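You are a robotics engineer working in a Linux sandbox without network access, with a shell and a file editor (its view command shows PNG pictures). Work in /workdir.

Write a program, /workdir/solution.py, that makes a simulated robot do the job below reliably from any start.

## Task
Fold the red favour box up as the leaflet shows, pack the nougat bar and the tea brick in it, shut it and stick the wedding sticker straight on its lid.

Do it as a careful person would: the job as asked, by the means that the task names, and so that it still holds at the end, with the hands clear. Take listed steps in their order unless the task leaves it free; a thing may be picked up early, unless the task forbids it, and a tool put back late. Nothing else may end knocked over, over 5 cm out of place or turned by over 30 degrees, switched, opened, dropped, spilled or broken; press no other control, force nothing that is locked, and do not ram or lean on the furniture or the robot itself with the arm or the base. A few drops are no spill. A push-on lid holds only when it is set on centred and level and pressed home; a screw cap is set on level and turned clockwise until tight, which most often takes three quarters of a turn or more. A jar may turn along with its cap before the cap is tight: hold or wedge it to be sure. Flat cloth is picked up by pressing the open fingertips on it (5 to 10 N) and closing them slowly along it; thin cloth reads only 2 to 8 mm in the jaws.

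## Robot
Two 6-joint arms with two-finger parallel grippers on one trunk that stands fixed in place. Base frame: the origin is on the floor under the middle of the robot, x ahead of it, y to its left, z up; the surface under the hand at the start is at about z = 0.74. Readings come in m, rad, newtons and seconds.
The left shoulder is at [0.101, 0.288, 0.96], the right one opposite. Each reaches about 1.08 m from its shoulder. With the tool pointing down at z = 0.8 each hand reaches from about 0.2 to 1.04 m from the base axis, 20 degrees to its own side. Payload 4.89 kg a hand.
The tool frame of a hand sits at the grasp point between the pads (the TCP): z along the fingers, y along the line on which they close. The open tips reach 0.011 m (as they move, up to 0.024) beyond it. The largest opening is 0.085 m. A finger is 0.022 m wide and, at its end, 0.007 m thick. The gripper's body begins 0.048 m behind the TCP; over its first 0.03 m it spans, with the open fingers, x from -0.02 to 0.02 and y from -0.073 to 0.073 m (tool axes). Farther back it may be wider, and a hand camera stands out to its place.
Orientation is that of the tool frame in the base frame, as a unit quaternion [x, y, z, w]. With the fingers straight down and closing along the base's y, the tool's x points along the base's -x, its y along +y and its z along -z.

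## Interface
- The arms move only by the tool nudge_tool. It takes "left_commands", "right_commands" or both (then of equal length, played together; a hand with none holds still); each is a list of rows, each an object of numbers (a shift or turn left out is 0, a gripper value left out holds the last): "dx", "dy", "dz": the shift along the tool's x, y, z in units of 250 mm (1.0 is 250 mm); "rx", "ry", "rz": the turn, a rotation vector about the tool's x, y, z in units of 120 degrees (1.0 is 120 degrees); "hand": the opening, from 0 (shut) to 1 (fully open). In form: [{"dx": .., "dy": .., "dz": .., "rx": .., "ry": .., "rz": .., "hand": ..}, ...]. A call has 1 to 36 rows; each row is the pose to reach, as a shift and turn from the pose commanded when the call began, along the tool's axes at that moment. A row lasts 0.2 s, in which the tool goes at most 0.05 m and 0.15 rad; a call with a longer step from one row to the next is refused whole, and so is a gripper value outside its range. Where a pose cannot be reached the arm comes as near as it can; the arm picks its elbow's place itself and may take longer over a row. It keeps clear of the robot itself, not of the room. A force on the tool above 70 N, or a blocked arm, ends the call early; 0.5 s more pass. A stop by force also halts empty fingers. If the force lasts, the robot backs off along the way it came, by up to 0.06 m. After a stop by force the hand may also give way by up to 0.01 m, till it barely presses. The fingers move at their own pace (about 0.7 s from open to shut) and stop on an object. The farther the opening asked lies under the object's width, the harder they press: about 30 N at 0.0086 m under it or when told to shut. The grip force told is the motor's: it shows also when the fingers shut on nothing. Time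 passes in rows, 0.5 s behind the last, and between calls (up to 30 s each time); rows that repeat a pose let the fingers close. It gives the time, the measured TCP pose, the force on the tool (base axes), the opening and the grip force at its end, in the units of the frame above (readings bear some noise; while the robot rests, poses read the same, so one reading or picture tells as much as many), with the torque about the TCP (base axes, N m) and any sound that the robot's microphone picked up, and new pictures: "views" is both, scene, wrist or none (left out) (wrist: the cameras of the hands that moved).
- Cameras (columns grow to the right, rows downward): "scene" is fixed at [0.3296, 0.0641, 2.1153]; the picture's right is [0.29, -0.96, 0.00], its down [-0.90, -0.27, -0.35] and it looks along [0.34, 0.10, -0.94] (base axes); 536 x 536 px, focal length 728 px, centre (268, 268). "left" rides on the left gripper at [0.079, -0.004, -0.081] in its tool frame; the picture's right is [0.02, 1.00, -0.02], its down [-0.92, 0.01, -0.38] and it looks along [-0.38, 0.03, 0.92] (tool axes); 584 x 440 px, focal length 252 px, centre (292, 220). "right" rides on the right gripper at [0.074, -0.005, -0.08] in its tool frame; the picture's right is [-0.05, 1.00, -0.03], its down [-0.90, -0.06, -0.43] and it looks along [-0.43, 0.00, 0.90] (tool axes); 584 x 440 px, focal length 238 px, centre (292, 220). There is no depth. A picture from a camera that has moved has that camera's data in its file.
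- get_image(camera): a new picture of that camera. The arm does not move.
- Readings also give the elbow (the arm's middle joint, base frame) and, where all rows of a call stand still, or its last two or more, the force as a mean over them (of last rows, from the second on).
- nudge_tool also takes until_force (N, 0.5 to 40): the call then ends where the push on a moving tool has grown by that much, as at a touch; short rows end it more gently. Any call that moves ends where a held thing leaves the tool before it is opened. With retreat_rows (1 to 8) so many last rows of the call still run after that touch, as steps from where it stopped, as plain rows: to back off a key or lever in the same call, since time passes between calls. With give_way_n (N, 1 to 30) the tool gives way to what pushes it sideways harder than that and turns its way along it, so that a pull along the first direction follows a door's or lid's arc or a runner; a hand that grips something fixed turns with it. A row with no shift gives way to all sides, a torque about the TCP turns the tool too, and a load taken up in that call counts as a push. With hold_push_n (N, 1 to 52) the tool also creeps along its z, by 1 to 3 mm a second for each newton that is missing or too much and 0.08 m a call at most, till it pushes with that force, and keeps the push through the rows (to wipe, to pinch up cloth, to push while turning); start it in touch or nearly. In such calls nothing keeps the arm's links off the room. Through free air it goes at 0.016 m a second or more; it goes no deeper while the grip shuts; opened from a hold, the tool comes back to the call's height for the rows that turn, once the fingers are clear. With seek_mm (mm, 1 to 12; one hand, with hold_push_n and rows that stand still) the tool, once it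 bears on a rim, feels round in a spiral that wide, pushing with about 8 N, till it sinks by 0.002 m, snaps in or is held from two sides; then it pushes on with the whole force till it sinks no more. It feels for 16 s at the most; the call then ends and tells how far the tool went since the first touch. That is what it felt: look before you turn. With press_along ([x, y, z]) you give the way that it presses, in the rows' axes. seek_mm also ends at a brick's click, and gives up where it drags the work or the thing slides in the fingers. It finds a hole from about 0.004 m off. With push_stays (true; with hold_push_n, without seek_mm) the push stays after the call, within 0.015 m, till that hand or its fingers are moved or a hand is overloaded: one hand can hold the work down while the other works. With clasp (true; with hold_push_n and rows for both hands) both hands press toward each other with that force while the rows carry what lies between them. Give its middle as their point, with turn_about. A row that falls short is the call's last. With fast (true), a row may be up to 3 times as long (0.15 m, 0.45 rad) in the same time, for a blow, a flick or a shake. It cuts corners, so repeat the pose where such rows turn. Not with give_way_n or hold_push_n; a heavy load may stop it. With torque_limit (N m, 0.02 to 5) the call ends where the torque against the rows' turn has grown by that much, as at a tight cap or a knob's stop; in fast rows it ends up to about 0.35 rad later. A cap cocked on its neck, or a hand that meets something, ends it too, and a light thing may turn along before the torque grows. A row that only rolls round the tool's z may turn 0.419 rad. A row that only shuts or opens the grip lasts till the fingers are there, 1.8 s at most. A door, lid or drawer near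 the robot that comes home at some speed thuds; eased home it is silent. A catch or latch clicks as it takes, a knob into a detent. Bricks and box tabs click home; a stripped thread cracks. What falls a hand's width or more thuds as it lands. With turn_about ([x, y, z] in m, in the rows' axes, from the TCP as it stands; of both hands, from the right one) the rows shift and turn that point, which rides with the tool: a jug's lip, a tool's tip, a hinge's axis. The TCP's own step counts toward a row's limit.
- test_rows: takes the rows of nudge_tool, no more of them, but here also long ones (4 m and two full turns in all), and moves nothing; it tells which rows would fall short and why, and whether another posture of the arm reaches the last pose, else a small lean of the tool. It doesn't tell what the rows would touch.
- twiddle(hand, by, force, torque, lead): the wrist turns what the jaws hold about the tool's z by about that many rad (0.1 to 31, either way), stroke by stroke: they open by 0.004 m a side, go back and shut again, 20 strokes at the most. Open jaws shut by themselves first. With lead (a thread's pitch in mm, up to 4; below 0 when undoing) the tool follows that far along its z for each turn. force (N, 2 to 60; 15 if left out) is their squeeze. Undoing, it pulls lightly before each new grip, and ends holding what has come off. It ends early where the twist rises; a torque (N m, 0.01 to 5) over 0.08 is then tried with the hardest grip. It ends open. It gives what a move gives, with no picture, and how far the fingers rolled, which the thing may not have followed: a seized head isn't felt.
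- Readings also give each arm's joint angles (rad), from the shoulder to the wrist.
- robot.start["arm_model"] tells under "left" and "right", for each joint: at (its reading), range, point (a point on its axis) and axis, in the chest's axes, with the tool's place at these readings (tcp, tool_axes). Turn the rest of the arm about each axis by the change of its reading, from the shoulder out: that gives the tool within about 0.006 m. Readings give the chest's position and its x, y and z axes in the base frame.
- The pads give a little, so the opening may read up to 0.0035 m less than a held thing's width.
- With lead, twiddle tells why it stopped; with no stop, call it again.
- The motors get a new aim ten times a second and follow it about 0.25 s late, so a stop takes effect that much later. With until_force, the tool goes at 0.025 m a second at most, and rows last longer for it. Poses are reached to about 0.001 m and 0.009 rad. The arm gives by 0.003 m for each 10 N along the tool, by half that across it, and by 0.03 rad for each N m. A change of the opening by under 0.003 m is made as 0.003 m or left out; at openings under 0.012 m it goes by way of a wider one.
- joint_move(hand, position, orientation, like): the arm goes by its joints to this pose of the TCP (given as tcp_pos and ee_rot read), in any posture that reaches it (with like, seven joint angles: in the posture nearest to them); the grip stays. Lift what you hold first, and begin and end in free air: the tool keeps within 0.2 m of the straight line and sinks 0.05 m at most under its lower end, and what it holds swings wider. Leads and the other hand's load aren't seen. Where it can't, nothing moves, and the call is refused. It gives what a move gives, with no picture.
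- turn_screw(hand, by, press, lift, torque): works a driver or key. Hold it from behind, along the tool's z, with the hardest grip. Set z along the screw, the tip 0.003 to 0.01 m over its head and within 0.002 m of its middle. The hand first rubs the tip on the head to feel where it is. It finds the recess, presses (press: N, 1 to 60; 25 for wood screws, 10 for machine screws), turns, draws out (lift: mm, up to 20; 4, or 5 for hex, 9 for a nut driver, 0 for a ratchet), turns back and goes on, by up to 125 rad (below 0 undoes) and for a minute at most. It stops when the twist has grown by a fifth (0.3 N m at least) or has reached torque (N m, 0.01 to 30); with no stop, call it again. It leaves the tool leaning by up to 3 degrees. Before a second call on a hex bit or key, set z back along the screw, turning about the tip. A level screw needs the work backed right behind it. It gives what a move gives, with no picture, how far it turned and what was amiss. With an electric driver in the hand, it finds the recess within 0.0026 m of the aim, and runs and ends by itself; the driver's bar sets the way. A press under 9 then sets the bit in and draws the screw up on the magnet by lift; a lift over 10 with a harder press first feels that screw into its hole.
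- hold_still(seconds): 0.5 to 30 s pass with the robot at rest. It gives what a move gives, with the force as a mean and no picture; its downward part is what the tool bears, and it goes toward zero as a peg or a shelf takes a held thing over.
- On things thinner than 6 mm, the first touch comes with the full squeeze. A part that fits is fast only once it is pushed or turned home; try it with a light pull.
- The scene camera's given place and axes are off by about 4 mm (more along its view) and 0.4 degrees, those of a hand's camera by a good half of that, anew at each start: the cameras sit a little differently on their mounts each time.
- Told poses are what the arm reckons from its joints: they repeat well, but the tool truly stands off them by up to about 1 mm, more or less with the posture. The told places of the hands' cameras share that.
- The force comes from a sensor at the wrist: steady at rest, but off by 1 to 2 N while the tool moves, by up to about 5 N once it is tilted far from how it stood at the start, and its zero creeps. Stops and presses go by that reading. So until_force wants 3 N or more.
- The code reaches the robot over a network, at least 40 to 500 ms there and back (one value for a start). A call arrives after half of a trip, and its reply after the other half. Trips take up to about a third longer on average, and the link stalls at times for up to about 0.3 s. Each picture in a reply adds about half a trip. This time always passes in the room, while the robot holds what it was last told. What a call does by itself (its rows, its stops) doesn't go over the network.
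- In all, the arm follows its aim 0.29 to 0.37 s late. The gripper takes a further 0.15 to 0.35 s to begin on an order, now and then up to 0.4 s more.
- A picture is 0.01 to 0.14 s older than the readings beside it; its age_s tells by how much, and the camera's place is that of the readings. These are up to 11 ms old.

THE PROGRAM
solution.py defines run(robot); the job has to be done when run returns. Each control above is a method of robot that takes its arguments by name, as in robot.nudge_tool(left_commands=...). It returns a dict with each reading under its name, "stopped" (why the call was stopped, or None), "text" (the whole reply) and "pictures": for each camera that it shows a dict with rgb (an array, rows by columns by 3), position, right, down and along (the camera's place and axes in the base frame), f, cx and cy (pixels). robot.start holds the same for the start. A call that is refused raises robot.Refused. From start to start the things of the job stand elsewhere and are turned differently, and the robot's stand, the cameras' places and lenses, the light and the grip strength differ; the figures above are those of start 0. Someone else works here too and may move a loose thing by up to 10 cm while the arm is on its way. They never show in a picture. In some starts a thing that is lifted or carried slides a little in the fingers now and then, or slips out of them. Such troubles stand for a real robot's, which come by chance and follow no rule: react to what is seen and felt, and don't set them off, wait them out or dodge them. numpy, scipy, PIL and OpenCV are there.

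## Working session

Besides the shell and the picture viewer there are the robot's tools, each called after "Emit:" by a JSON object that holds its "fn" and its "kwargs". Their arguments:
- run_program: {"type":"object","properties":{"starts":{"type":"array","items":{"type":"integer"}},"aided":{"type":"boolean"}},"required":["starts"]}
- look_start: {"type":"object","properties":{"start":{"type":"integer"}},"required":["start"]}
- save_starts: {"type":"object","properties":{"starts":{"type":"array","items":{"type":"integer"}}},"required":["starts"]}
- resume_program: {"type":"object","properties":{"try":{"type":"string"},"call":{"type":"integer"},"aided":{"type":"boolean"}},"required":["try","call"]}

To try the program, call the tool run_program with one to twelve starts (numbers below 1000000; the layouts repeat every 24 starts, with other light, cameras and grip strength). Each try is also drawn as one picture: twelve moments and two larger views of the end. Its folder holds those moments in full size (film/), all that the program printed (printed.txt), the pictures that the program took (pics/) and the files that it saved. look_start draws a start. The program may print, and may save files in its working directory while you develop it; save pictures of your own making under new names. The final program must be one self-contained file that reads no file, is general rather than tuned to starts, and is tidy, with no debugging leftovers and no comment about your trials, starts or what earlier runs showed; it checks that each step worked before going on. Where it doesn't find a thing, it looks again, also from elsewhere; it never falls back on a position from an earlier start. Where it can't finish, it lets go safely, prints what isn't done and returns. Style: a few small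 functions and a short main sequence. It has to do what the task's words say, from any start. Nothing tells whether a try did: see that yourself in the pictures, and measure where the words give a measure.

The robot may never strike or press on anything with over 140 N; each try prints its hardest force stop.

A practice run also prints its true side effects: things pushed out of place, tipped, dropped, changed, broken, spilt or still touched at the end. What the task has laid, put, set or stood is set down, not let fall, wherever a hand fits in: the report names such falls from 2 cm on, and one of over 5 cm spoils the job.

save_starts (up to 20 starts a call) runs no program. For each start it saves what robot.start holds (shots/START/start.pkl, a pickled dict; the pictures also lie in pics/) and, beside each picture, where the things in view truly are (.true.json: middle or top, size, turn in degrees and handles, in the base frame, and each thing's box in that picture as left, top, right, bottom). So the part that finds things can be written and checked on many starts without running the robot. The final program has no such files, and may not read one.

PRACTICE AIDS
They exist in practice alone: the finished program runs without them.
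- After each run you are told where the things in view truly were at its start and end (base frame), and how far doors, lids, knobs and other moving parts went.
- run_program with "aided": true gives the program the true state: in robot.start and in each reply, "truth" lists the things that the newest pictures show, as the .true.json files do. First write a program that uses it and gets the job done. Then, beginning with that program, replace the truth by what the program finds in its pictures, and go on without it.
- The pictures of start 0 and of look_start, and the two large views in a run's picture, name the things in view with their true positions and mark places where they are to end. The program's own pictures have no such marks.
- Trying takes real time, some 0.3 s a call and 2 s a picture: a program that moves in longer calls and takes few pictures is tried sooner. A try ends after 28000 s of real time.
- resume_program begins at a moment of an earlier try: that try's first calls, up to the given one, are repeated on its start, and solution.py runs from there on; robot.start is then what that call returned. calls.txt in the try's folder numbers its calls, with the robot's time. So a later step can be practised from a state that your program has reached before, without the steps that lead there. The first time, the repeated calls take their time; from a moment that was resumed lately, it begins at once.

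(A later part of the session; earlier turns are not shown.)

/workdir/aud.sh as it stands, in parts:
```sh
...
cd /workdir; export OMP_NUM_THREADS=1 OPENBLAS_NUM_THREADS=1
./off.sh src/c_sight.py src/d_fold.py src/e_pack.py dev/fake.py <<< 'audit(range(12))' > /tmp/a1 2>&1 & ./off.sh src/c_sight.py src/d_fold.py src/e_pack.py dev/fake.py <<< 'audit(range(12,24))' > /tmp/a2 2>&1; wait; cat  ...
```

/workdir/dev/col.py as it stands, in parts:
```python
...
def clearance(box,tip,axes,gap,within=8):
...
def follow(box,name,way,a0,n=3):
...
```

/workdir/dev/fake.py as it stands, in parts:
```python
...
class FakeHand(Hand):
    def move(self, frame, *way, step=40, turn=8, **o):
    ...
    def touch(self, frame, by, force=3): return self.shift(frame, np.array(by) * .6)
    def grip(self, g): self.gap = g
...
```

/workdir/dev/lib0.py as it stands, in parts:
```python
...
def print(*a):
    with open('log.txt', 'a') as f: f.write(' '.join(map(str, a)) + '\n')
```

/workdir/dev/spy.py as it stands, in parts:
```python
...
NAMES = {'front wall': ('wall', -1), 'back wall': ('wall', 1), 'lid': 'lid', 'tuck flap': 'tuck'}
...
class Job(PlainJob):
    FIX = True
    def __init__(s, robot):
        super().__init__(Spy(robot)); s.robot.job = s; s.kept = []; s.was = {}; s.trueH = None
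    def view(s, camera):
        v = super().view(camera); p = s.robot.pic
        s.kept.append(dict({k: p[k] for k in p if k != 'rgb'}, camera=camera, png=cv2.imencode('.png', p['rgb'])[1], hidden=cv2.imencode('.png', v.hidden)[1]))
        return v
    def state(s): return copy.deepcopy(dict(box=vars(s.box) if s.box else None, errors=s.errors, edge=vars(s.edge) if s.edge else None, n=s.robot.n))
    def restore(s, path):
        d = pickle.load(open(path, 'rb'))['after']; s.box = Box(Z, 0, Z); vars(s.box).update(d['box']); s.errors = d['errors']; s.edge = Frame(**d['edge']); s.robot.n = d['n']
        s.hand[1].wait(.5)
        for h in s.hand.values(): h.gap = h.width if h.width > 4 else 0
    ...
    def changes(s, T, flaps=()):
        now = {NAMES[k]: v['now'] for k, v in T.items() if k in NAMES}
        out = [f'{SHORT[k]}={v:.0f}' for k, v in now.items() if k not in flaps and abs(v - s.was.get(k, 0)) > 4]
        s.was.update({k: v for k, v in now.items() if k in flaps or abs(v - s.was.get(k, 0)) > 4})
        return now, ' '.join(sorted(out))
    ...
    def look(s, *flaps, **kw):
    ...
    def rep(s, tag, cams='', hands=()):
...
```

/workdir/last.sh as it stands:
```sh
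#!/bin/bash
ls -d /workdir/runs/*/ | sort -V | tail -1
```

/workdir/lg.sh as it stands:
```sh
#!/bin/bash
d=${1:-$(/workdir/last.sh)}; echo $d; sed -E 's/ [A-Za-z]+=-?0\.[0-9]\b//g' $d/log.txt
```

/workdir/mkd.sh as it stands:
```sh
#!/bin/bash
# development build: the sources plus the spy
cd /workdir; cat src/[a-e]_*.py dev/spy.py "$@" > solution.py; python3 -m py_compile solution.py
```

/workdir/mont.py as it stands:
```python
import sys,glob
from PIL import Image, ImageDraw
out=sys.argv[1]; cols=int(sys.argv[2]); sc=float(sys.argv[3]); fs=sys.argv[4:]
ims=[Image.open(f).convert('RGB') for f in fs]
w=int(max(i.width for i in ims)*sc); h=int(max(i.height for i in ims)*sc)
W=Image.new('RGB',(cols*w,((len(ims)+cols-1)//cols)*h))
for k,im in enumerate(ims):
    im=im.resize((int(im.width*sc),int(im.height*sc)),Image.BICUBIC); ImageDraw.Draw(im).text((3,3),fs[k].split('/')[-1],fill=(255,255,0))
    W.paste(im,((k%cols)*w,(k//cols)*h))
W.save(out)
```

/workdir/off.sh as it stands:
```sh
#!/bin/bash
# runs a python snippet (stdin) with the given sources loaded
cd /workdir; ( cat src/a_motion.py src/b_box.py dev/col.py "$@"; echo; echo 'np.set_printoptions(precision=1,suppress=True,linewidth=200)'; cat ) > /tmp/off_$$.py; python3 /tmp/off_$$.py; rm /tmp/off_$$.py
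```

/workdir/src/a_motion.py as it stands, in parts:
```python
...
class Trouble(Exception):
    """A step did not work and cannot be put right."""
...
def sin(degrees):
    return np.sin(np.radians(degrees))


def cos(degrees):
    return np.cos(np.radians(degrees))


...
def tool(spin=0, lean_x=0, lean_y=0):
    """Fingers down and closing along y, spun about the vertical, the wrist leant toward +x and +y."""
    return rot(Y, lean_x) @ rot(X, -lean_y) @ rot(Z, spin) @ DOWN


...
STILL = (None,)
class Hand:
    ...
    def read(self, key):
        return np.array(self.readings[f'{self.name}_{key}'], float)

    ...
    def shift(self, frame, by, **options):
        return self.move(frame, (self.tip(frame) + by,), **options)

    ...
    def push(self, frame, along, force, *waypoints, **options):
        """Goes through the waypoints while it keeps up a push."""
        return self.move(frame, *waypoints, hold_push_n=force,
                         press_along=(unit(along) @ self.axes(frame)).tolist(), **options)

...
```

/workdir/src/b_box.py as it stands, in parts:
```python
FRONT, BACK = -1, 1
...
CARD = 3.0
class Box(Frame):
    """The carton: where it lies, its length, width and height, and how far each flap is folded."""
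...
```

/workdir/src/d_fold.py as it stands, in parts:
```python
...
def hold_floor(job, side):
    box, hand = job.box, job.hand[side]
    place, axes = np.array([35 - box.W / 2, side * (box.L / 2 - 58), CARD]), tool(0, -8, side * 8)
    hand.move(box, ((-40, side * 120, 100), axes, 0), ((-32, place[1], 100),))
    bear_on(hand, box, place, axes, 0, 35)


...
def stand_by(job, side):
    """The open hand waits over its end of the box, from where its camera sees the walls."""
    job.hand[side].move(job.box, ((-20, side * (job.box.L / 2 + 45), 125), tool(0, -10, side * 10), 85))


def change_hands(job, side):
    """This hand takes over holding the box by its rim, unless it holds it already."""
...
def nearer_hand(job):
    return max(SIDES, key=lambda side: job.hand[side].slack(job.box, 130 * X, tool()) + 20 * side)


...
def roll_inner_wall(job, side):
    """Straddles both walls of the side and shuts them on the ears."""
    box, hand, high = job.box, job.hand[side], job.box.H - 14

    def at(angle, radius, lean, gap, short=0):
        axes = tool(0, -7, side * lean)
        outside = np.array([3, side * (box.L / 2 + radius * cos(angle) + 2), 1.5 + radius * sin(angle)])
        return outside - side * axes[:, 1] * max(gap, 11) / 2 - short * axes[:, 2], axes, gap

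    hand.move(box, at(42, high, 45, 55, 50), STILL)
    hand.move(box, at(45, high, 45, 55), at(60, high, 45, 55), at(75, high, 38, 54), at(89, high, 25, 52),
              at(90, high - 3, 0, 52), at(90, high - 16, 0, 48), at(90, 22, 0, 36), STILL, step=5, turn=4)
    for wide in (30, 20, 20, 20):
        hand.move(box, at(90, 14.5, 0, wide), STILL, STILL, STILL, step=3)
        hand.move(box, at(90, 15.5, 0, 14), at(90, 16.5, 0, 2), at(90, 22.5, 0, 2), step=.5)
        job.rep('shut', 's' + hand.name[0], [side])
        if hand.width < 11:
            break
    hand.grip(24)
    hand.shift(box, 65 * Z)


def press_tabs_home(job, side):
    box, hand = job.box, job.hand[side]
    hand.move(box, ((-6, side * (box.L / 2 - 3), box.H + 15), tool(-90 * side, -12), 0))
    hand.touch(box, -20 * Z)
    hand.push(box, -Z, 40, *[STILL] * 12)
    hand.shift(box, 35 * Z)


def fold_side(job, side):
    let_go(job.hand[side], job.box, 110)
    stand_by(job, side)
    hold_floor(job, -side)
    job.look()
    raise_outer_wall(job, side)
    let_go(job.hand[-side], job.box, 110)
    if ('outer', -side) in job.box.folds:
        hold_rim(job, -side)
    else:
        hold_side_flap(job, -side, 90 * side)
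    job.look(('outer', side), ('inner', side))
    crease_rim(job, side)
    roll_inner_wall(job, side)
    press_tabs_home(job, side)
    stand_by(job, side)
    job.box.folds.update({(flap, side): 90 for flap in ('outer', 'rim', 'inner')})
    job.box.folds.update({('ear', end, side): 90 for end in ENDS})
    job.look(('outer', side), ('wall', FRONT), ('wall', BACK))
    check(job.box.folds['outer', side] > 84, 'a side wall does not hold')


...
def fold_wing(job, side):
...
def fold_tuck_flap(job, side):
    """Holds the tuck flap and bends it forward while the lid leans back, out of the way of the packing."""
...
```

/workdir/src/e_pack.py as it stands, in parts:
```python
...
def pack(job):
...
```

```bash
cd /workdir && for r in 033 034 035 036 037 039; do echo == $r; cut -c1-220 runs/${r}_start7/log.txt | tail -14; done
```

```text
== 033
#9 pinched r:3,-93,34.9 f-2,-1,-1 g9 B=81 F=84 Lbe=89 Lfe=82 Rfe=90 Ri=122 Ro=90 Rt=57 box=0,0,0/0/0
#12 down r:3,-93,34.8 f-4,-1,3 g9 
#15 down r:3,-93,34.8 f-6,-2,12 g9 Ri=120 Rt=59
#18 down r:3,-93,34.7 f-9,-3,20 g9 
#21 down r:3,-93,34.6 f-11,-4,28 g9 
#24 down r:4,-93,34.4 f-13,-5,35 g9 Ri=119 Rt=61
#27 down r:4,-93,31.7 f-10,-6,37 g9 
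#32 done l:-23,33,3.9 f-3,3,35 g0 r:4,-93,92.6 f-0,-0,0 g24 Rbe=88 Rfe=84 Ri=76 Ro=52 Rt=33
== 034
#16 pressed r:-5,-92,71.2 f-4,-2,25 g0 Ri=26 Ro=83 Rt=77
#19 dragged r:-5,-82,69.7 f-7,-2,35 g0 B=84 Rbe=116 Rfe=107 Ri=6 Ro=92 Rt=86
#23 rest r:3,-134,50.0 f2,-8,17 g31 Rbe=95 Rfe=90 Ri=27 Ro=48 Rt=89
#26 (60, 54.5, 45, 30) r:2,-113,57.2 f5,-6,13 g31 Rbe=127 Rfe=124 Ro=67 Rt=84
#29 (75, 54.5, 42, 30) r:1,-99,60.3 f4,-2,5 g30 B=86 Rbe=122 Rfe=88 Ri=34 Ro=79 Rt=74
#32 (89, 54.5, 38, 30) r:2,-88,64.2 f2,-2,2 g30 Rbe=91 Ro=86 Rt=60
#35 (89, 54.5, 18, 50) r:1,-75,63.6 f0,-2,1 g51 Ri=36
#38 (90, 46.5, 0, 46) r:4,-75,48.7 f0,-2,2 g47 Ri=49 Ro=89 Rt=73
#41 (90, 34, 0, 34) r:3,-81,35.2 f-3,-1,1 g32 Rfe=90 Ri=60 Rt=86
#44 (90, 26, 0, 22) r:3,-87,29.7 f-1,-1,4 g22 Ri=67 Rt=96
#47 (90, 22, 0, 14) r:4,-88,28.7 f-3,3,14 g20 Rbe=89 Ri=74 Rt=90
#50 (90, 22, 0, 11) r:4,-88,28.8 f-0,13,22 g20 Ri=78 Rt=88
#53 (90, 22, 0, 6) r:4,-88,28.8 f-1,24,33 g20 
#58 done l:-23,33,4.1 f-3,2,34 g0 r:2,-96,90.9 f-1,-1,0 g24 Rfe=84 Ri=46 Ro=54 Rt=55 box=0,-1,0/0/0
== 035
#8 over r:-6,-93,82.3 f-1,-3,3 g0 B=80 F=84 Lbe=89 Lfe=82 Rbe=91 Rfe=90 Ri=57 Ro=90 Rt=8 box=0,0,0/0/0
#12 pressed r:-6,-87,74.0 f-3,-1,17 g0 Rbe=95 Rfe=98 Ri=52 Rt=44
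#16 rest r:-4,-153,90.8 f3,-1,2 g55 Rbe=91 Rfe=84 Ri=38 Ro=51 Rt=21
#19 (42, 52.5, 45, 55) r:1,-118,56.3 f-0,-2,6 g55 Ri=69 Ro=59 Rt=36
#22 (60, 52.5, 45, 55) r:1,-105,65.5 f2,-2,3 g55 Rfe=86 Ri=57 Ro=72 Rt=31
#25 (75, 52.5, 38, 54) r:1,-90,69.9 f2,-2,2 g55 Rfe=88 Ri=51 Ro=83 Rt=28
#28 (89, 52.5, 25, 52) r:1,-75,64.0 f2,-1,3 g52 Rfe=90 Ri=59 Ro=90 Rt=32
#31 (90, 49.5, 0, 52) r:3,-73,51.2 f-1,-1,1 g52 Ri=77 Rt=41
#34 (90, 36.5, 0, 48) r:3,-74,38.5 f-1,-0,1 g50 Ri=87 Rt=44
#37 (90, 22, 0, 36) r:3,-80,22.7 f-0,0,1 g36 Rbe=89 Ri=109
#40 (90, 23, 0, 20) r:3,-87,24.2 f-0,2,-1 g20 Ri=124 Rt=41
#43 (90, 25, 0, 6) r:3,-93,24.8 f0,3,0 g9 Ri=121 Rt=58
#48 done l:-23,33,3.9 f-3,2,35 g0 r:2,-94,107.0 f-0,-1,0 g24 Rfe=84 Ri=70 Ro=51 Rt=27
== 036
#8 over r:-7,-94,82.8 f-2,-1,4 g0 B=80 F=84 Lbe=89 Lfe=82 Rbe=91 Rfe=90 Ri=57 Ro=90 Rt=7 box=0,0,0/0/0
#12 pressed r:-6,-85,69.7 f-8,0,33 g0 B=83 Rbe=110 Ri=9 Rt=85
#16 rest r:-4,-153,90.8 f2,-1,2 g55 Rbe=84 Rfe=84 Ri=34 Ro=49 Rt=47
#19 (42, 52.5, 45, 55) r:1,-118,56.0 f2,-2,4 g55 Ri=46 Ro=52 Rt=62
#22 (60, 52.5, 45, 55) r:1,-105,65.8 f2,-2,2 g55 Ri=42 Ro=60 Rt=56
#25 (75, 52.5, 38, 54) r:1,-90,68.7 f1,-3,1 g55 Rfe=86 Ri=38 Ro=73 Rt=52
#28 (89, 52.5, 25, 52) r:1,-76,65.2 f1,-2,1 g52 Rbe=89 Rfe=89 Ro=87
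#31 (90, 49.5, 0, 52) r:3,-72,50.5 f-1,-1,1 g52 Ri=50 Ro=90 Rt=67
#34 (90, 36.5, 0, 48) r:3,-74,38.5 f-0,-0,2 g48 Rbe=90 Ri=56 Rt=74
#37 (90, 22, 0, 36) r:3,-80,23.2 f-1,0,1 g36 Ri=72 Rt=79
#40 (90, 23, 0, 20) r:3,-88,25.0 f-0,0,2 g21 Ri=87
#43 (90, 25, 0, 6) r:3,-93,25.9 f-2,-1,1 g9 Ri=110 Rt=70
#48 done l:-23,33,3.9 f-2,2,35 g0 r:4,-92,106.0 f-1,-0,-0 g24 
== 037
['stopped', 'text', 'time_s', 'chest position', 'chest axes', 'taken', 'truth', 'pictures', 'arm_model']
['time_s: 356.9']
#7 shut r:2,-93,25.6 f-3,-2,0 g10 B=82 F=84 Lbe=89 Lfe=82 Rfe=90 Ri=110 Ro=90 Rt=70 box=0,0,0/0/0
  #12 heard: click, click
#14 press 15 r:-6,-92,70.2 f-2,-0,15 g0 B=88 F=88 Ri=99 Rt=80
#17 press 30 r:-6,-92,69.1 f-5,-1,31 g0 Ri=90 Rt=91
#20 press 50 r:-6,-92,68.8 f-10,-3,50 g0 Ri=86 Rt=94
#23 off r:-6,-93,72.8 f-0,-1,0 g0 
#27 front r:-71,-86,55.6 f-3,-2,4 g0 F=91
#30 front off r:-99,-86,55.4 f0,-2,2 g0 
== 039
#5 start l:3,79,24.0 f-1,1,2 g36 B=89 F=89 Lfe=90 Li=61 Lo=89 Lt=89 Ri=87 Ro=90 Rt=93 box=0,0,0/0/0
#7 30 l:3,83,15.4 f-0,-0,1 g31 Li=66 Lt=93
#9 shut l:3,93,18.7 f-0,-2,-12 g9 Li=110 Lt=70 Rbe=90 box=0,0,1/0/1
#12 free l:3,93,88.6 f-0,0,-1 g24 Li=104 Lt=75 box=0,0,0/0/0
  #15 heard: click, click
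#19 done l:-5,94,91.7 f-0,-0,-0 g0 r:-23,-34,3.3 f-2,0,35 g0 Li=89 Lt=91
#26 end l:-29,200,120.0 f0,0,-1 g0 r:-30,-200,119.7 f-0,-0,0 g0 Lbe=90 box=-1,-1,0/0/0
```

```bash
cd /workdir && sed -n '/^#15[0-9]/,/^#172/p' runs/044_start8/trace.txt; ./off.sh <<'E'
import pickle
for n in ('0127','0140','0147','0150','0158','0171','0189','0204'):
    d=pickle.load(open(f'runs/044_start8/{n}_look.pkl','rb'))
    print(n,{k:round(v['now']) for k,v in d['T'].items() if k in NAMES and ('ear' in k or k in('front wall','back wall','lid'))})
d=pickle.load(open('runs/044_start8/0158_look.pkl','rb'))
B=Box(Z*0,0,(179,108,67),{NAMES[k]:v['now'] for k,v in d['allT'].items() if k in NAMES})
side=-1
for tip in ((-40,-120,100),(-32,-32,100),(-19,-32,33),(-19,-32,3),(-23,-32,2)):
    print(tip,clearance(B,np.array(tip,float),tool(0,-8,side*8),0))
E
```

```text
#151 sweep_back_ear:942 r:86,-113,14.1 f-1,-0,0 g0.0 
#152 sweep_back_ear:943 r:27,-57,12.1 f-1,0,0 g0.0 
#153 sweep_back_ear:943 r:27,-57,12.1 f-1,0,1 g0.0 
#154 sweep_back_ear:944 r:-1,-130,49.5 f-1,0,-0 g0.0 
#155 stand_by:714 r:-19,-136,125.4 f-0,0,0 g85.2 
#159 let_go:681 l:-1,185,4.5 f-0,-0,2 g54.8 L
#160 let_go:681 l:-0,185,20.6 f-0,-0,-0 g54.8 
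#161 let_go:682 l:-0,185,110.6 f-1,-0,-0 g54.8 
#162 stand_by:714 l:-20,135,125.2 f1,-1,0 g85.2 
#163 hold_floor:695 r:-33,-33,101.1 f-0,0,0 g0.0 
#164 bear_on:675 r:-19,-32,18.1 f-0,0,1 g0.0 
#165 bear_on:676 r:-19,-32,4.7 f-0,0,2 g0.0 T
#166 bear_on:677 r:-19,-32,3.8 f-9,-3,34 g0.0 
#167 bear_on:677 r:-19,-32,3.8 f-3,-3,35 g0.0 
#168 bear_on:677 r:-19,-32,3.8 f-1,-0,35 g0.0 
#172 raise_outer_wall:965 l:1,200,110.3 f-0,-1,0 g0.0 
0127 {'right front ear': -10, 'left front ear': 78, 'right back ear': -11, 'left back ear': 94}
0140 {'right front ear': -10, 'left front ear': 78, 'right back ear': -11, 'left back ear': 94}
0147 {'right front ear': 79, 'left front ear': 78, 'right back ear': -11, 'left back ear': 94}
0150 {'right front ear': 79, 'left front ear': 78, 'right back ear': -11, 'left back ear': 94}
0158 {'right front ear': 74, 'left front ear': 78, 'right back ear': 88, 'left back ear': 94}
0171 {'right front ear': 62, 'left front ear': 78, 'right back ear': 88, 'front wall': 83, 'left back ear': 94, 'back wall': 80}
0189 {'right front ear': 63, 'left front ear': 78, 'right back ear': 88, 'front wall': 82, 'back wall': 80}
0204 {'right front ear': 63, 'left front ear': 78, 'right back ear': 88, 'left back ear': 94}
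(-40, -120, 100) 
(-32, -32, 100) 
(-19, -32, 33) 
(-19, -32, 3) floor HIT28 tip+/tip-; wall- 8 link-; ear-- HIT8 link-; table 1 tip-
(-23, -32, 2) floor HIT49 tip+/tip-; wall- 4 link-; ear-- HIT10 link-; table -0 tip-
```

```bash
cd /workdir && python3 - <<'E'
import re
p='src/d_fold.py'; s=open(p).read()
s=s.replace("side * (box.L / 2 - 58), CARD]), tool(0, -8, side * 8)","side * (box.L / 2 - 72), CARD]), tool(0, -8, side * 8)")
s=s.replace("""            break
    hand.grip(24)
    hand.shift(box, 65 * Z)
""","""            break
    hand.touch(box, -12 * Z, 5)
    job.rep('set', 's' + hand.name[0], [side])
    hand.grip(11)
    job.rep('eased', 's' + hand.name[0], [side])
    hand.shift(box, -5 * Z, step=1)
    job.rep('stroked', 's' + hand.name[0], [side])
    hand.move(box, (hand.tip(box) - 5 * Z, None, 24), step=.6)
    job.rep('open', 's' + hand.name[0], [side])
    hand.shift(box, 75 * Z)
    job.rep('up', 's' + hand.name[0], [side])
""")
open(p,'w').write(s)
p='dev/spy.py'; s=open(p).read()
s=s.replace("abs(v - s.was.get(k, 0)) > 4","abs(v - s.was.get(k, 0)) > s.TOL").replace("    FIX = True\n","    FIX = True; TOL = 4\n")
open(p,'w').write(s)
E
cat > dev/x.py <<'E'
def main(robot):
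    job=Job(robot); job.restore('/workdir/runs/044_start8/0210_rep.pkl'); side=1; box=job.box; hand=job.hand[side]; Job.TOL=1.5
    def at(out, up): return (-6, side * (box.L / 2 + out + 11), box.H + up), tool(-90 * side, -12), 0
    hand.move(box, at(-15, 10), at(0, 20), at(60, 20), step=10)
    job.rep('rest','sl',[1])
    roll_inner_wall(job, side)
    press_tabs_home(job, side)
    job.rep('home','sl',[1])
E
./mkd.sh dev/x.py
```

```text
(no output)
```

Emit:
{"fn": "resume_program", "kwargs": {"try": "044_start8", "call": 210, "aided": true}}

```text
start 8: the program ran to its end; ended at 534 s after 27 calls; force stops 1, the hardest at 70 N; side effects: fav box right inner is still touched; fav box left side is still touched; fav box left inner is still touched; picture: runs/045_start8/film.png
truly, at the start (base frame, m): red favour box middle [0.718, 0.135, 0.746], turned -86.0 degrees; nougat bar middle [0.739, 0.453, 0.754], turned 14.0 degrees; red favour box inside top [0.722, 0.135, 0.747], turned -86.0 degrees; tea brick middle [0.821, 0.351, 0.754], turned -33.0 degrees; wedding sticker middle [0.871, -0.253, 0.818], turned -87.0 degrees; red favour box right inner wall middle [0.733, -0.061, 0.746], turned to 0.0 degrees (shut 90.0, open 0.0); red favour box right wall top middle [0.73, -0.025, 0.746], turned to 0.0 degrees (shut 90.0, open 0.0); red favour box right front ear middle [0.641, 0.019, 0.746], turned to -0.0 degrees (shut 90.0, open 0.0); red favour box right outer wall middle [0.728, 0.012, 0.746], turned to -0.0 degrees (shut 90.0, open 0.0); red favour box left inner wall middle [0.704, 0.331, 0.746], turned to 0.0 degrees (shut 90.0, open 0.0); red favour box left wall top middle [0.706, 0.294, 0.746], turned to 0.0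 degrees (shut 90.0, open 0.0); red favour box left front ear middle [0.624, 0.238, 0.746], turned to -0.0 degrees (shut 90.0, open 0.0); red favour box right back ear middle [0.813, 0.032, 0.746], turned to 0.0 degrees (shut 90.0, open 0.0); red favour box left outer wall middle [0.709, 0.258, 0.746], turned to -0.0 degrees (shut 90.0, open 0.0); label feeder middle [0.916, -0.251, 0.782], turned -87.0 degrees; red favour box front wall middle [0.631, 0.128, 0.746], turned to 0.0 degrees (shut 90.0, open 0.0)
truly, at the end (base frame, m): red favour box middle [0.703, 0.07, 0.803], turned -93.0 degrees; nougat bar middle [0.739, 0.453, 0.754], turned 14.0 degrees; red favour box inside top [0.706, 0.069, 0.805], turned -93.0 degrees; tea brick middle [0.821, 0.351, 0.754], turned -33.0 degrees; wedding sticker middle [0.871, -0.253, 0.818], turned -87.0 degrees; red favour box left wall top middle [0.687, 0.15, 0.876], turned to 59.7 degrees (shut 90.0, open 0.0); red favour box left inner wall middle [0.696, 0.15, 0.846], turned to 119.9 degrees (shut 90.0, open 0.0); red favour box left outer wall middle [0.697, 0.156, 0.843], turned to 90.3 degrees (shut 90.0, open 0.0); red favour box right inner wall middle [0.702, -0.117, 0.76], turned to 21.0 degrees (shut 90.0, open 0.0); red favour box right wall top middle [0.704, -0.081, 0.761], turned to 8.7 degrees (shut 90.0, open 0.0); red favour box left front ear middle [0.663, 0.155, 0.834], turned to 89.9 degrees (shut 90.0, open 0.0); red favour box right outer wall middle [0.701, -0.049, 0.779], turned to -25.5 degrees (shut 90.0, open 0.0); red favour box left lid wing middle [0.741, 0.159, 0.945], turned to 0.6 degrees (shut 90.0, open 0.0); red favour box back wall middle [0.75, 0.063, 0.851], turned to 81.5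 degrees (shut 90.0, open 0.0); red favour box front wall middle [0.637, 0.072, 0.818], turned to 81.5 degrees (shut 90.0, open 0.0); red favour box right back ear middle [0.722, -0.022, 0.839], turned to 87.6 degrees (shut 90.0, open 0.0)
truly, parts that move: red favour box right inner wall turns from 90 (shut) to 0 (open) degrees: 0 at the start, 0 to 21 on the way, 21 at the end; red favour box right wall top turns from 90 (shut) to 0 (open) degrees: 0 at the start, -0.5 to 8.7 on the way, 8.7 at the end; red favour box right front ear turns from 90 (shut) to 0 (open) degrees: -0 at the start, -23.8 to 139.8 on the way, 63.2 at the end; red favour box right outer wall turns from 90 (shut) to 0 (open) degrees: -0 at the start, -25.5 to 0.7 on the way, -25.5 at the end; red favour box left inner wall turns from 90 (shut) to 0 (open) degrees: 0 at the start, 0 to 120.1 on the way, 119.9 at the end; red favour box left wall top turns from 90 (shut) to 0 (open) degrees: 0 at the start, -2.9 to 79.8 on the way, 59.7 at the end; red favour box left front ear turns from 90 (shut) to 0 (open) degrees: -0 at the start, -23.8 to 138.1 on the way, 89.9 at the end; red favour box right back ear turns from 90 (shut) to 0 (open) degrees: 0 at the start, -25.7 to 151 on the way, 87.6 at the end
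```

```bash
cd /workdir && ./lg.sh
```

```text
/workdir/runs/045_start8/
 #214 rest -6,164,71 f1,-1,0 g0 Lbe=84 Lfe=79 Li=36 Lo=51 Lt=46 Rbe=88 Rfe=63
 #221 shut 3,86,23 f1,-5,-1 g9 box 1,0,6/0/1 B=81 F=81 Lbe=90 Lfe=90 Li=112 Lo=90 Lt=68 Ri=2 Ro=-3 Rt=2
 #224 set 3,86,16 f-0,0,2 g9 Ri=0 Ro=0 Rt=-0
 #227 eased 3,87,16 f1,-2,1 g11 
 #230 stroked 3,86,11 f0,-2,1 g11 
 #233 open 3,86,6 f1,-1,1 g25 Li=105
 #236 up 3,82,78 f3,-16,-8 g28 box 1,-4,36/-0/8 Li=108 Ri=12 Ro=-11 Rt=7
  #237 press_tabs_home:1028 stopped: stopped in row 12 (left hand): the force on the tool passed its limit at 70 N (the readings are from after the
EXC Trouble('the left hand was stopped in row 12 (left hand): the force on the tool passed its limit at 70 N (the readings are from after the stop); the commanded pose is now the measured one') ['press_tabs_home:1028', 'move:173', 'nudge:141']
```

```bash
cd /workdir; cat > ang.py <<'E'
import pickle,sys,glob
d=sys.argv[1]; keys=sys.argv[2].split(',')
S={'F':'front wall','B':'back wall','lid':'lid','tuck':'tuck flap'}
for n in('left','right'):
    for a,k in dict(fe='front ear',be='back ear',o='outer wall',t='wall top',i='inner wall',w='lid wing').items(): S[n[0].upper()+a]=n+' '+k
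lo=int(sys.argv[3]) if len(sys.argv)>3 else 0; hi=int(sys.argv[4]) if len(sys.argv)>4 else 9999
for f in sorted(glob.glob(d+'/*.pkl')):
    if not lo<=int(f.split('/')[-1][:4])<=hi: continue
    p=pickle.load(open(f,'rb')); T=p['T']
    print(f.split('/')[-1][:-4],p['args'][:1] if 'rep' in f else '',*[f"{k}={T[S[k]]['now']}" for k in keys if S[k] in T])
E
python3 ang.py runs/045_start8 F,B,Lo,Lt,Li,Lfe,Lbe; ls runs/045_start8/pics/*left.png
```

```text
0214_rep ['rest'] Lo=51.4 Lt=46.1 Li=36.4 Lfe=79.0 Lbe=84.1
0221_rep ['shut'] F=81.1 B=81.2 Lo=90.0 Lt=67.8 Li=112.1 Lfe=89.5 Lbe=89.5
0224_rep ['set'] F=81.4 B=81.4 Lo=90.0 Lt=68.0 Li=112.0 Lfe=89.5 Lbe=89.5
0227_rep ['eased'] F=81.5 B=81.5 Lo=90.0 Lt=67.4 Li=112.0 Lfe=89.5 Lbe=89.5
0230_rep ['stroked'] F=81.5 B=81.5 Lo=89.9 Lt=67.8 Li=111.2 Lfe=89.5 Lbe=89.5
0233_rep ['open'] F=81.5 B=81.6 Lo=89.5 Lt=67.7 Li=105.3 Lfe=89.4 Lbe=89.4
0236_rep ['up'] Lo=89.6 Lt=66.4 Li=107.5 Lfe=89.4 Lbe=89.4
runs/045_start8/pics/250_left.png
runs/045_start8/pics/255_left.png
runs/045_start8/pics/262_left.png
runs/045_start8/pics/265_left.png
runs/045_start8/pics/268_left.png
runs/045_start8/pics/271_left.png
runs/045_start8/pics/274_left.png
runs/045_start8/pics/277_left.png
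```

```bash
cd /workdir && ls runs/044_start8/pics/*left.png | tr '\n' ' ' | sed 's/runs.044_start8.pics.//g'; python3 mont.py v/a.png 2 1.2 runs/045_start8/pics/255_left.png runs/045_start8/pics/274_left.png $(ls runs/044_start8/pics/*left.png | sed -n '2p;3p')
```

```text
000_left.png 006_left.png 009_left.png 033_left.png 056_left.png 070_left.png 100_left.png 113_left.png 127_left.png 132_left.png 140_left.png 143_left.png 152_left.png 166_left.png 174_left.png 177_left.png 186_left.png 200_left.png 219_left.png 235_left.png 242_left.png 251_left.png 260_left.png 
```

View /workdir/v/a.png

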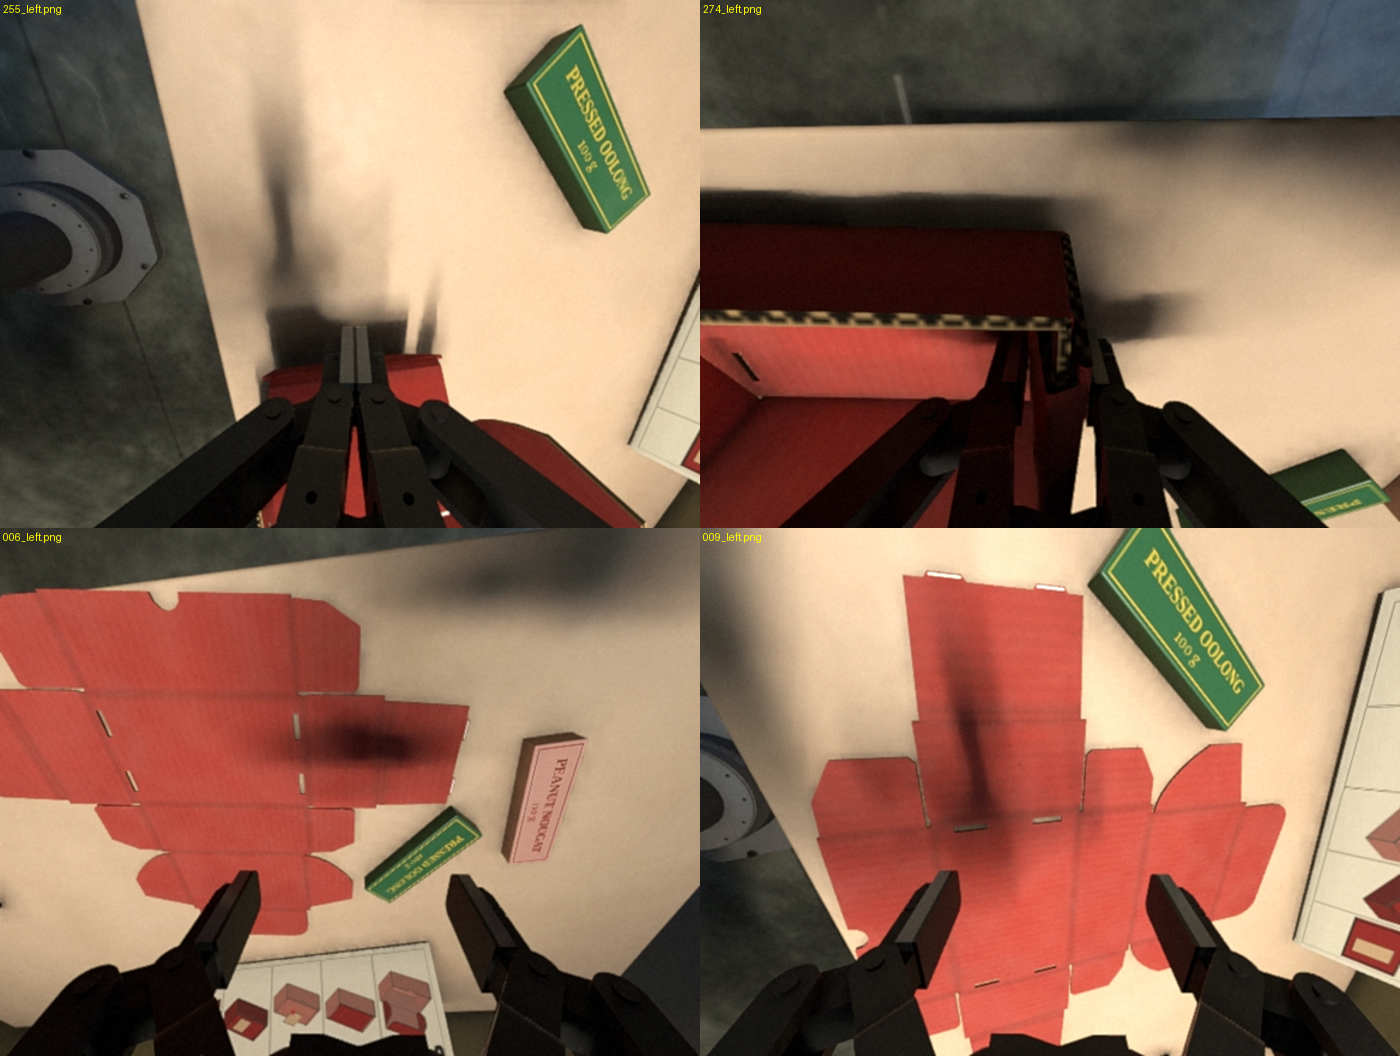

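```bash
cd /workdir && head -3 runs/045_start8/calls.txt | cut -c1-150; tail -2 runs/045_start8/calls.txt | cut -c1-150; python3 - <<'E'
p='src/d_fold.py'; s=open(p).read()
a=s.index("    hand.touch(box, -12 * Z, 5)"); b=s.index("def press_tabs_home")
s=s[:a]+"""    hand.touch(box, -12 * Z, 5)
    for force in (20, 35, 50):
        hand.push(box, -Z, force, *[STILL] * 6, push_stays=True)
        job.rep('drag', 's' + hand.name[0], [side])
    hand.push(box, -Z, 8, *[STILL] * 6, push_stays=True)
    job.rep('less', 's' + hand.name[0], [side])
    hand.grip(24)
    job.rep('open', 's' + hand.name[0], [side])


"""+s[b:]
open(p,'w').write(s)
E
sed -i '/press_tabs_home/,$d' dev/x.py; ./mkd.sh dev/x.py
```

```text
1 1.8 s nudge_tool
2 4.6 s nudge_tool
3 5.0 s get_image
236 530.5 s get_image
237 534.3 s nudge_tool
```

Emit:
{"fn": "resume_program", "kwargs": {"try": "044_start8", "call": 210, "aided": true}}

```text
start 8: the program ran to its end; ended at 532 s after 26 calls; force stops 0; side effects: fav box is still touched; fav box right inner is still touched; picture: runs/046_start8/film.png
truly, at the start (base frame, m): red favour box middle [0.718, 0.135, 0.746], turned -86.0 degrees; nougat bar middle [0.739, 0.453, 0.754], turned 14.0 degrees; red favour box inside top [0.722, 0.135, 0.747], turned -86.0 degrees; tea brick middle [0.821, 0.351, 0.754], turned -33.0 degrees; wedding sticker middle [0.871, -0.253, 0.818], turned -87.0 degrees; red favour box right inner wall middle [0.733, -0.061, 0.746], turned to 0.0 degrees (shut 90.0, open 0.0); red favour box right wall top middle [0.73, -0.025, 0.746], turned to 0.0 degrees (shut 90.0, open 0.0); red favour box right front ear middle [0.641, 0.019, 0.746], turned to -0.0 degrees (shut 90.0, open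 0.0); red favour box right outer wall middle [0.728, 0.012, 0.746], turned to -0.0 degrees (shut 90.0, open 0.0); red favour box left inner wall middle [0.704, 0.331, 0.746], turned to 0.0 degrees (shut 90.0, open 0.0); red favour box left wall top middle [0.706, 0.294, 0.746], turned to 0.0 degrees (shut 90.0, open 0.0); red favour box left front ear middle [0.624, 0.238, 0.746], turned to -0.0 degrees (shut 90.0, open 0.0); red favour box right back ear middle [0.813, 0.032, 0.746], turned to 0.0 degrees (shut 90.0, open 0.0); red favour box left outer wall middle [0.709, 0.258, 0.746], turned to -0.0 degrees (shut 90.0, open 0.0); label feeder middle [0.916, -0.251, 0.782], turned -87.0 degrees; red favour box front wall middle [0.631, 0.128, 0.746], turned to 0.0 degrees (shut 90.0, open 0.0)
truly, at the end (base frame, m): red favour box middle [0.694, 0.067, 0.746], turned -81.0 degrees; nougat bar middle [0.739, 0.453, 0.754], turned 14.0 degrees; red favour box inside top [0.698, 0.068, 0.747], turned -81.0 degrees; tea brick middle [0.821, 0.351, 0.754], turned -33.0 degrees; wedding sticker middle [0.871, -0.253, 0.818], turned -87.0 degrees; red favour box left outer wall middle [0.68, 0.156, 0.779], turned to 89.8 degrees (shut 90.0, open 0.0); red favour box left inner wall middle [0.681, 0.149, 0.782], turned to 108.4 degrees (shut 90.0, open 0.0); red favour box right inner wall middle [0.724, -0.127, 0.746], turned to 0.4 degrees (shut 90.0, open 0.0); red favour box right wall top middle [0.718, -0.091, 0.746], turned to -0.4 degrees (shut 90.0, open 0.0); red favour box left front ear middle [0.647, 0.147, 0.781], turned to 89.5 degrees (shut 90.0, open 0.0); red favour box left wall top middle [0.681, 0.152, 0.814], turned to 70.7 degrees (shut 90.0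, open 0.0); red favour box right outer wall middle [0.713, -0.055, 0.746], turned to 0.0 degrees (shut 90.0, open 0.0); red favour box right front ear middle [0.672, -0.034, 0.78], turned to 63.2 degrees (shut 90.0, open 0.0); red favour box back wall middle [0.752, 0.076, 0.779], turned to 82.0 degrees (shut 90.0, open 0.0); red favour box front wall middle [0.636, 0.058, 0.779], turned to 82.0 degrees (shut 90.0, open 0.0); red favour box right back ear middle [0.742, -0.013, 0.781], turned to 87.7 degrees (shut 90.0, open 0.0)
truly, parts that move: red favour box right inner wall turns from 90 (shut) to 0 (open) degrees: 0 at the start, 0 to 2.4 on the way, 0.4 at the end; red favour box right wall top turns from 90 (shut) to 0 (open) degrees: 0 at the start, -0.4 to 1.8 on the way, -0.4 at the end; red favour box right front ear turns from 90 (shut) to 0 (open) degrees: -0 at the start, -0 to 63.2 on the way, 63.2 at the end; red favour box right outer wall turns from 90 (shut) to 0 (open) degrees: -0 at the start, -3.4 to -0 on the way, 0 at the end; red favour box left inner wall turns from 90 (shut) to 0 (open) degrees: 0 at the start, 0 to 112.2 on the way, 108.4 at the end; red favour box left wall top turns from 90 (shut) to 0 (open) degrees: 0 at the start, 0 to 79.8 on the way, 70.7 at the end; red favour box left front ear turns from 90 (shut) to 0 (open) degrees: -0 at the start, -0 to 106.7 on the way, 89.5 at the end; red favour box right back ear turns from 90 (shut) to 0 (open) degrees: 0 at the start, 0 to 87.7 on the way, 87.7 at the end
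```

```bash
cd /workdir && ./lg.sh
```

```text
/workdir/runs/046_start8/
 #214 rest -7,164,71 f1,-1,0 g0 F=80 Lbe=84 Lfe=79 Li=36 Lo=51 Lt=46 Rbe=88 Rfe=63
 #220 shut 3,86,23 f2,-5,-1 g9 box 1,0,7/0/1 B=81 Lfe=90 Li=112 Lo=90 Lt=68 Ri=2 Ro=-3 Rt=2
 #224 drag 3,87,15 f-7,-0,20 g9 Ri=0 Ro=-0 Rt=-0
 #227 drag 5,86,4 f-3,0,32 g9 Li=109 Lt=71
 #230 drag 5,86,4 f-8,3,50 g9 
 #233 less 5,86,4 f2,-3,9 g9 F=82
 #236 open 5,88,3 f2,-0,5 g24 
DONE 89
```

```bash
cd /workdir && cat dev/tr.py | head -30; python3 - <<'E'
import pickle,glob,numpy as np
for f in sorted(glob.glob('runs/044_start8/*look.pkl'))[3:]:
    p=pickle.load(open(f,'rb')); T=p['T']; fo=p['after']['box']['folds']
    o=[]
    for e,n in((-1,'front'),(1,'back')):
        ax=[T[k]['axis'] for k in T if n+' ear' in k]
        yaw=np.radians(p['after']['box']['yaw']); x=np.array([np.cos(yaw),np.sin(yaw),0])
        a=[np.degrees(np.arctan2(abs(v[2]), e*np.sign(v[2])*np.dot(v,x))) for v in ax]
        o.append(f"{n} est {fo.get(('wall',e),0):.1f} true {np.mean(a) if a else -1:.1f}")
    print(f[-13:-4],*o)
E
sed -n '/^#10[4-9]/,/^#150/p' runs/044_start8/trace.txt | head -32
```

```text
import pickle
def things(lst): return {t['name'].replace('red favour box ', ''): t for t in lst}
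def truth_of(s):
    T = {}
    for c in ['scene', 'left', 'right']: T.update(things(json.load(open(f'shots/{s}/pics/000_{c}.true.json'))['things']))
    return T
def true_box(T, H=None):
    b = T['red favour box']; P = lambda k: np.array(T[k]['pivot']) * 1000; yaw = (b['yaw'] + 180) % 180 - 90
    if H is None: H = np.mean([np.linalg.norm(P(a + ' wall top') - P(a + ' outer wall')) for a in ('left', 'right') if a + ' wall top' in T and a + ' outer wall' in T])
    for k in ('inner wall', 'outer wall'):
        if 'left ' + k in T and 'right ' + k in T:
            d = P('left ' + k) - P('right ' + k); yaw = np.degrees(np.arctan2(-d[0], d[1])); break
    return Box(np.array(b['centre']) * 1000 - 1.5 * Z, yaw, (*np.array(b['size'][:2]) * 1000, H), {NAMES[k]: v['now'] for k, v in T.items() if k in NAMES})
def frame_of(t, add=0): return Frame(np.array(t['centre']) * 1000, t['yaw'] + add)
0081_look front est 89.2 true 50.4 back est 52.4 true 52.1
0092_look front est 89.1 true 50.4 back est 85.5 true 84.8
0104_look front est 87.0 true 87.1 back est 85.3 true 84.8
0109_look front est 86.8 true 87.1 back est 85.4 true 84.8
0116_look front est 85.4 true 84.8 back est 85.3 true 84.8
0119_look front est 85.3 true 84.8 back est 85.3 true 84.8
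0127_look front est 85.2 true 84.8 back est 84.8 true 78.3
0140_look front est 85.5 true 84.8 back est 84.7 true 78.3
0147_look front est 83.7 true 83.6 back est 84.5 true 77.8
0150_look front est 83.7 true 83.6 back est 84.4 true 77.8
0158_look front est 83.0 true 82.4 back est 81.5 true 79.5
0171_look front est 82.6 true 83.0 back est 80.6 true 79.5
0189_look front est 82.3 true 81.9 back est 80.6 true 79.5
0204_look front est 81.5 true 80.7 back est 80.3 true 79.5
0228_look front est 79.2 true 79.0 back est 80.3 true 80.2
#105 raise_front_wall:903 l:-105,35,96.1 f-1,-0,-0 g0.0 
#106 stand_by:714 l:-20,136,124.5 f1,-1,1 g85.2 
#110 turn_front_ear:930 l:-23,75,42.1 f0,-0,0 g3.2 
#111 turn_front_ear:930 l:-34,59,41.5 f0,-0,1 g3.6 
#112 turn_front_ear:931 l:-22,91,102.6 f-0,-0,-0 g16.1 
#113 stand_by:714 l:-20,136,125.1 f1,-1,0 g85.2 
#120 sweep_back_ear:942 l:85,113,14.1 f1,-0,-0 g0.0 
#121 sweep_back_ear:943 l:26,57,11.8 f2,-0,1 g0.0 
#122 sweep_back_ear:943 l:26,57,11.8 f2,-1,1 g0.0 
#123 sweep_back_ear:944 l:0,130,49.5 f2,-1,0 g0.0 
#124 stand_by:714 l:-20,135,125.6 f1,-1,0 g85.2 
#128 hold_side_flap:688 l:-10,185,110.2 f-1,-1,0 g55.6 
#129 bear_on:675 l:-0,185,17.4 f-0,-0,0 g55.2 
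#130 bear_on:676 l:-1,185,4.3 f-1,0,2 g55.6 T
#131 bear_on:677 l:1,185,1.8 f-6,1,41 g61.6 
#132 bear_on:677 l:1,185,1.7 f-6,1,46 g61.9 
#133 bear_on:677 l:-1,185,1.6 f-4,1,45 g61.2 
#134 let_go:681 r:-5,-185,4.0 f-2,-1,3 g55.6 L
#135 let_go:681 r:-0,-185,19.7 f-0,-0,0 g54.8 
#136 let_go:682 r:-1,-185,109.5 f-0,0,0 g54.8 
#137 stand_by:714 r:-20,-135,125.5 f-0,0,0 g82.8 
#141 turn_front_ear:930 r:-23,-74,43.0 f2,3,1 g3.2 
#142 turn_front_ear:930 r:-35,-58,41.9 f2,4,0 g3.2 
#143 turn_front_ear:931 r:-23,-94,102.6 f0,0,-1 g16.1 
#144 stand_by:714 r:-20,-135,126.0 f-0,1,0 g85.2 
#151 sweep_back_ear:942 r:86,-113,14.1 f-1,-0,0 g0.0 
#152 sweep_back_ear:943 r:27,-57,12.1 f-1,0,0 g0.0 
#153 sweep_back_ear:943 r:27,-57,12.1 f-1,0,1 g0.0 
#154 sweep_back_ear:944 r:-1,-130,49.5 f-1,0,-0 g0.0 
#155 stand_by:714 r:-19,-136,125.4 f-0,0,0 g85.2 
#159 let_go:681 l:-1,185,4.5 f-0,-0,2 g54.8 L
#160 let_go:681 l:-0,185,20.6 f-0,-0,-0 g54.8 
```

```bash
cd /workdir && ./off.sh <<'E'
side=1
for size in ((179,108,67),(200,118,58)):
  box=Box(Z*0,0,size,{('wall',1):85,('wall',-1):85,('ear',-1,1):78,('ear',1,1):-11})
  way = [((box.W / 2 + x, side * (box.L / 2 - 3.5 + y), z), tool(0, lean_x, side * lean_y), 0)
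           for x, y, z, lean_x, lean_y in [
               (-30, 72, 75, 0, 48), (32, 62, 42, 0, 48), (32, 26, 15, 0, 50), (0, 28, 15, -3, 50),
               (-20, 26, 16, -10, 49), (-34, 16, 20, -16, 42), (-38, 4, 22, -20, 30), (-38, -12, 20, -20, 25),
               (-34, -23, 15, -21, 20), (-28, -30, 11, -23, 15)]]
  follow(box,('ear',1,1),way,-11)
E
```

```text
-11 [ 86. 148.  42.] 
-11 [ 86. 112.  15.] ear++ 4 knuckle-; wing+ 4 link-
31 [ 54. 114.  15.] ear++ 1 tip-; wing+ 5 link-
57 [ 34. 112.  16.] ear++ 0 tip-
77 [ 20. 102.  20.] ear++ 1 tip-
93 [16. 90. 22.] ear++ 0 tip-; ear-+ 0 knuckle-
121 [16. 74. 20.] ear++ 1 tip-; ear-+ 0 knuckle+
139 [20. 63. 15.] floor 7 tip+; ear++ 0 tip-; ear-+ HIT3 link+
145 [22.  60.7 13.7] floor 5 tip+; ear++ 1 tip-; ear-+ HIT4 link+
149 [24.  58.3 12.3] floor 4 tip+; ear++ 1 tip-; ear-+ HIT3 link+
153 [26. 56. 11.] floor 3 tip+; ear++ 0 tip-; ear-+ HIT4 link+
-11 [ 91.  158.5  42. ] 
-11 [ 91.  122.5  15. ] ear++ 4 knuckle-
31 [ 59.  124.5  15. ] ear++ 1 tip-
57 [ 39.  122.5  16. ] ear++ 0 tip-
77 [ 25.  112.5  20. ] ear++ 1 tip-
93 [ 21.  100.5  22. ] ear++ 0 tip-
121 [21.  84.5 20. ] ear++ 1 tip-; ear-+ 7 knuckle+
139 [25.  73.5 15. ] floor 7 tip+; ear++ 0 tip-
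153 [31.  66.5 11. ] floor 3 tip+; ear++ 0 tip-; ear-+ 5 link+
```

```bash
cd /workdir && python3 - <<'E'
p='src/d_fold.py'; s=open(p).read()
a=s.index("    for wide in (30, 20, 20, 20):"); b=s.index("def fold_side")
s=s[:a]+"""    for wide in (30, 20, 20, 20):
        hand.move(box, at(90, 14.5, 0, wide), STILL, STILL, STILL, step=3)
        hand.move(box, at(90, 15.5, 0, 14), at(90, 16.5, 0, 10), at(90, 22.5, 0, 10), step=.5)
        job.rep('shut', 's' + hand.name[0], [side])
        if hand.width < 11.5:
            return
    raise Trouble('an inner wall does not go down')


def press_tabs_home(job, side):
    \"\"\"While the fingers keep the two walls together, the hand leans till its palm presses the rim down.\"\"\"
    box, hand = job.box, job.hand[side]
    hand.move(box, ((box.W / 2 - 26, hand.tip(box)[1], box.H - 30), tool(0, -40)), step=3, turn=4)
    job.rep('leant', 's' + hand.name[0], [side])
    for force in (15, 30, 45):
        hand.push(box, -Z, force, *[STILL] * 6, push_stays=True)
        job.rep('palm', 's' + hand.name[0], [side])
    hand.shift(box, 4 * Z)
    hand.grip(24)
    job.rep('open', 's' + hand.name[0], [side])
    hand.shift(box, 55 * Z - 30 * X)


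"""+s[b:]
open(p,'w').write(s)
E
cat >> dev/x.py <<'E'
    press_tabs_home(job, side)
    stand_by(job, side)
    job.box.folds.update({(flap, side): 90 for flap in ('outer', 'rim', 'inner')})
    job.box.folds.update({('ear', end, side): 90 for end in ENDS})
    job.look(('outer', side), ('wall', FRONT), ('wall', BACK))
    first=1; Job.TOL=3
    fold_side(job, -first)
    fold_wing(job, -first)
    change_hands(job, -first)
    fold_wing(job, first)
    change_hands(job, -nearer_hand(job))
    fold_tuck_flap(job, nearer_hand(job))
    pack(job)
E
./mkd.sh dev/x.py
```

```text
(no output)
```

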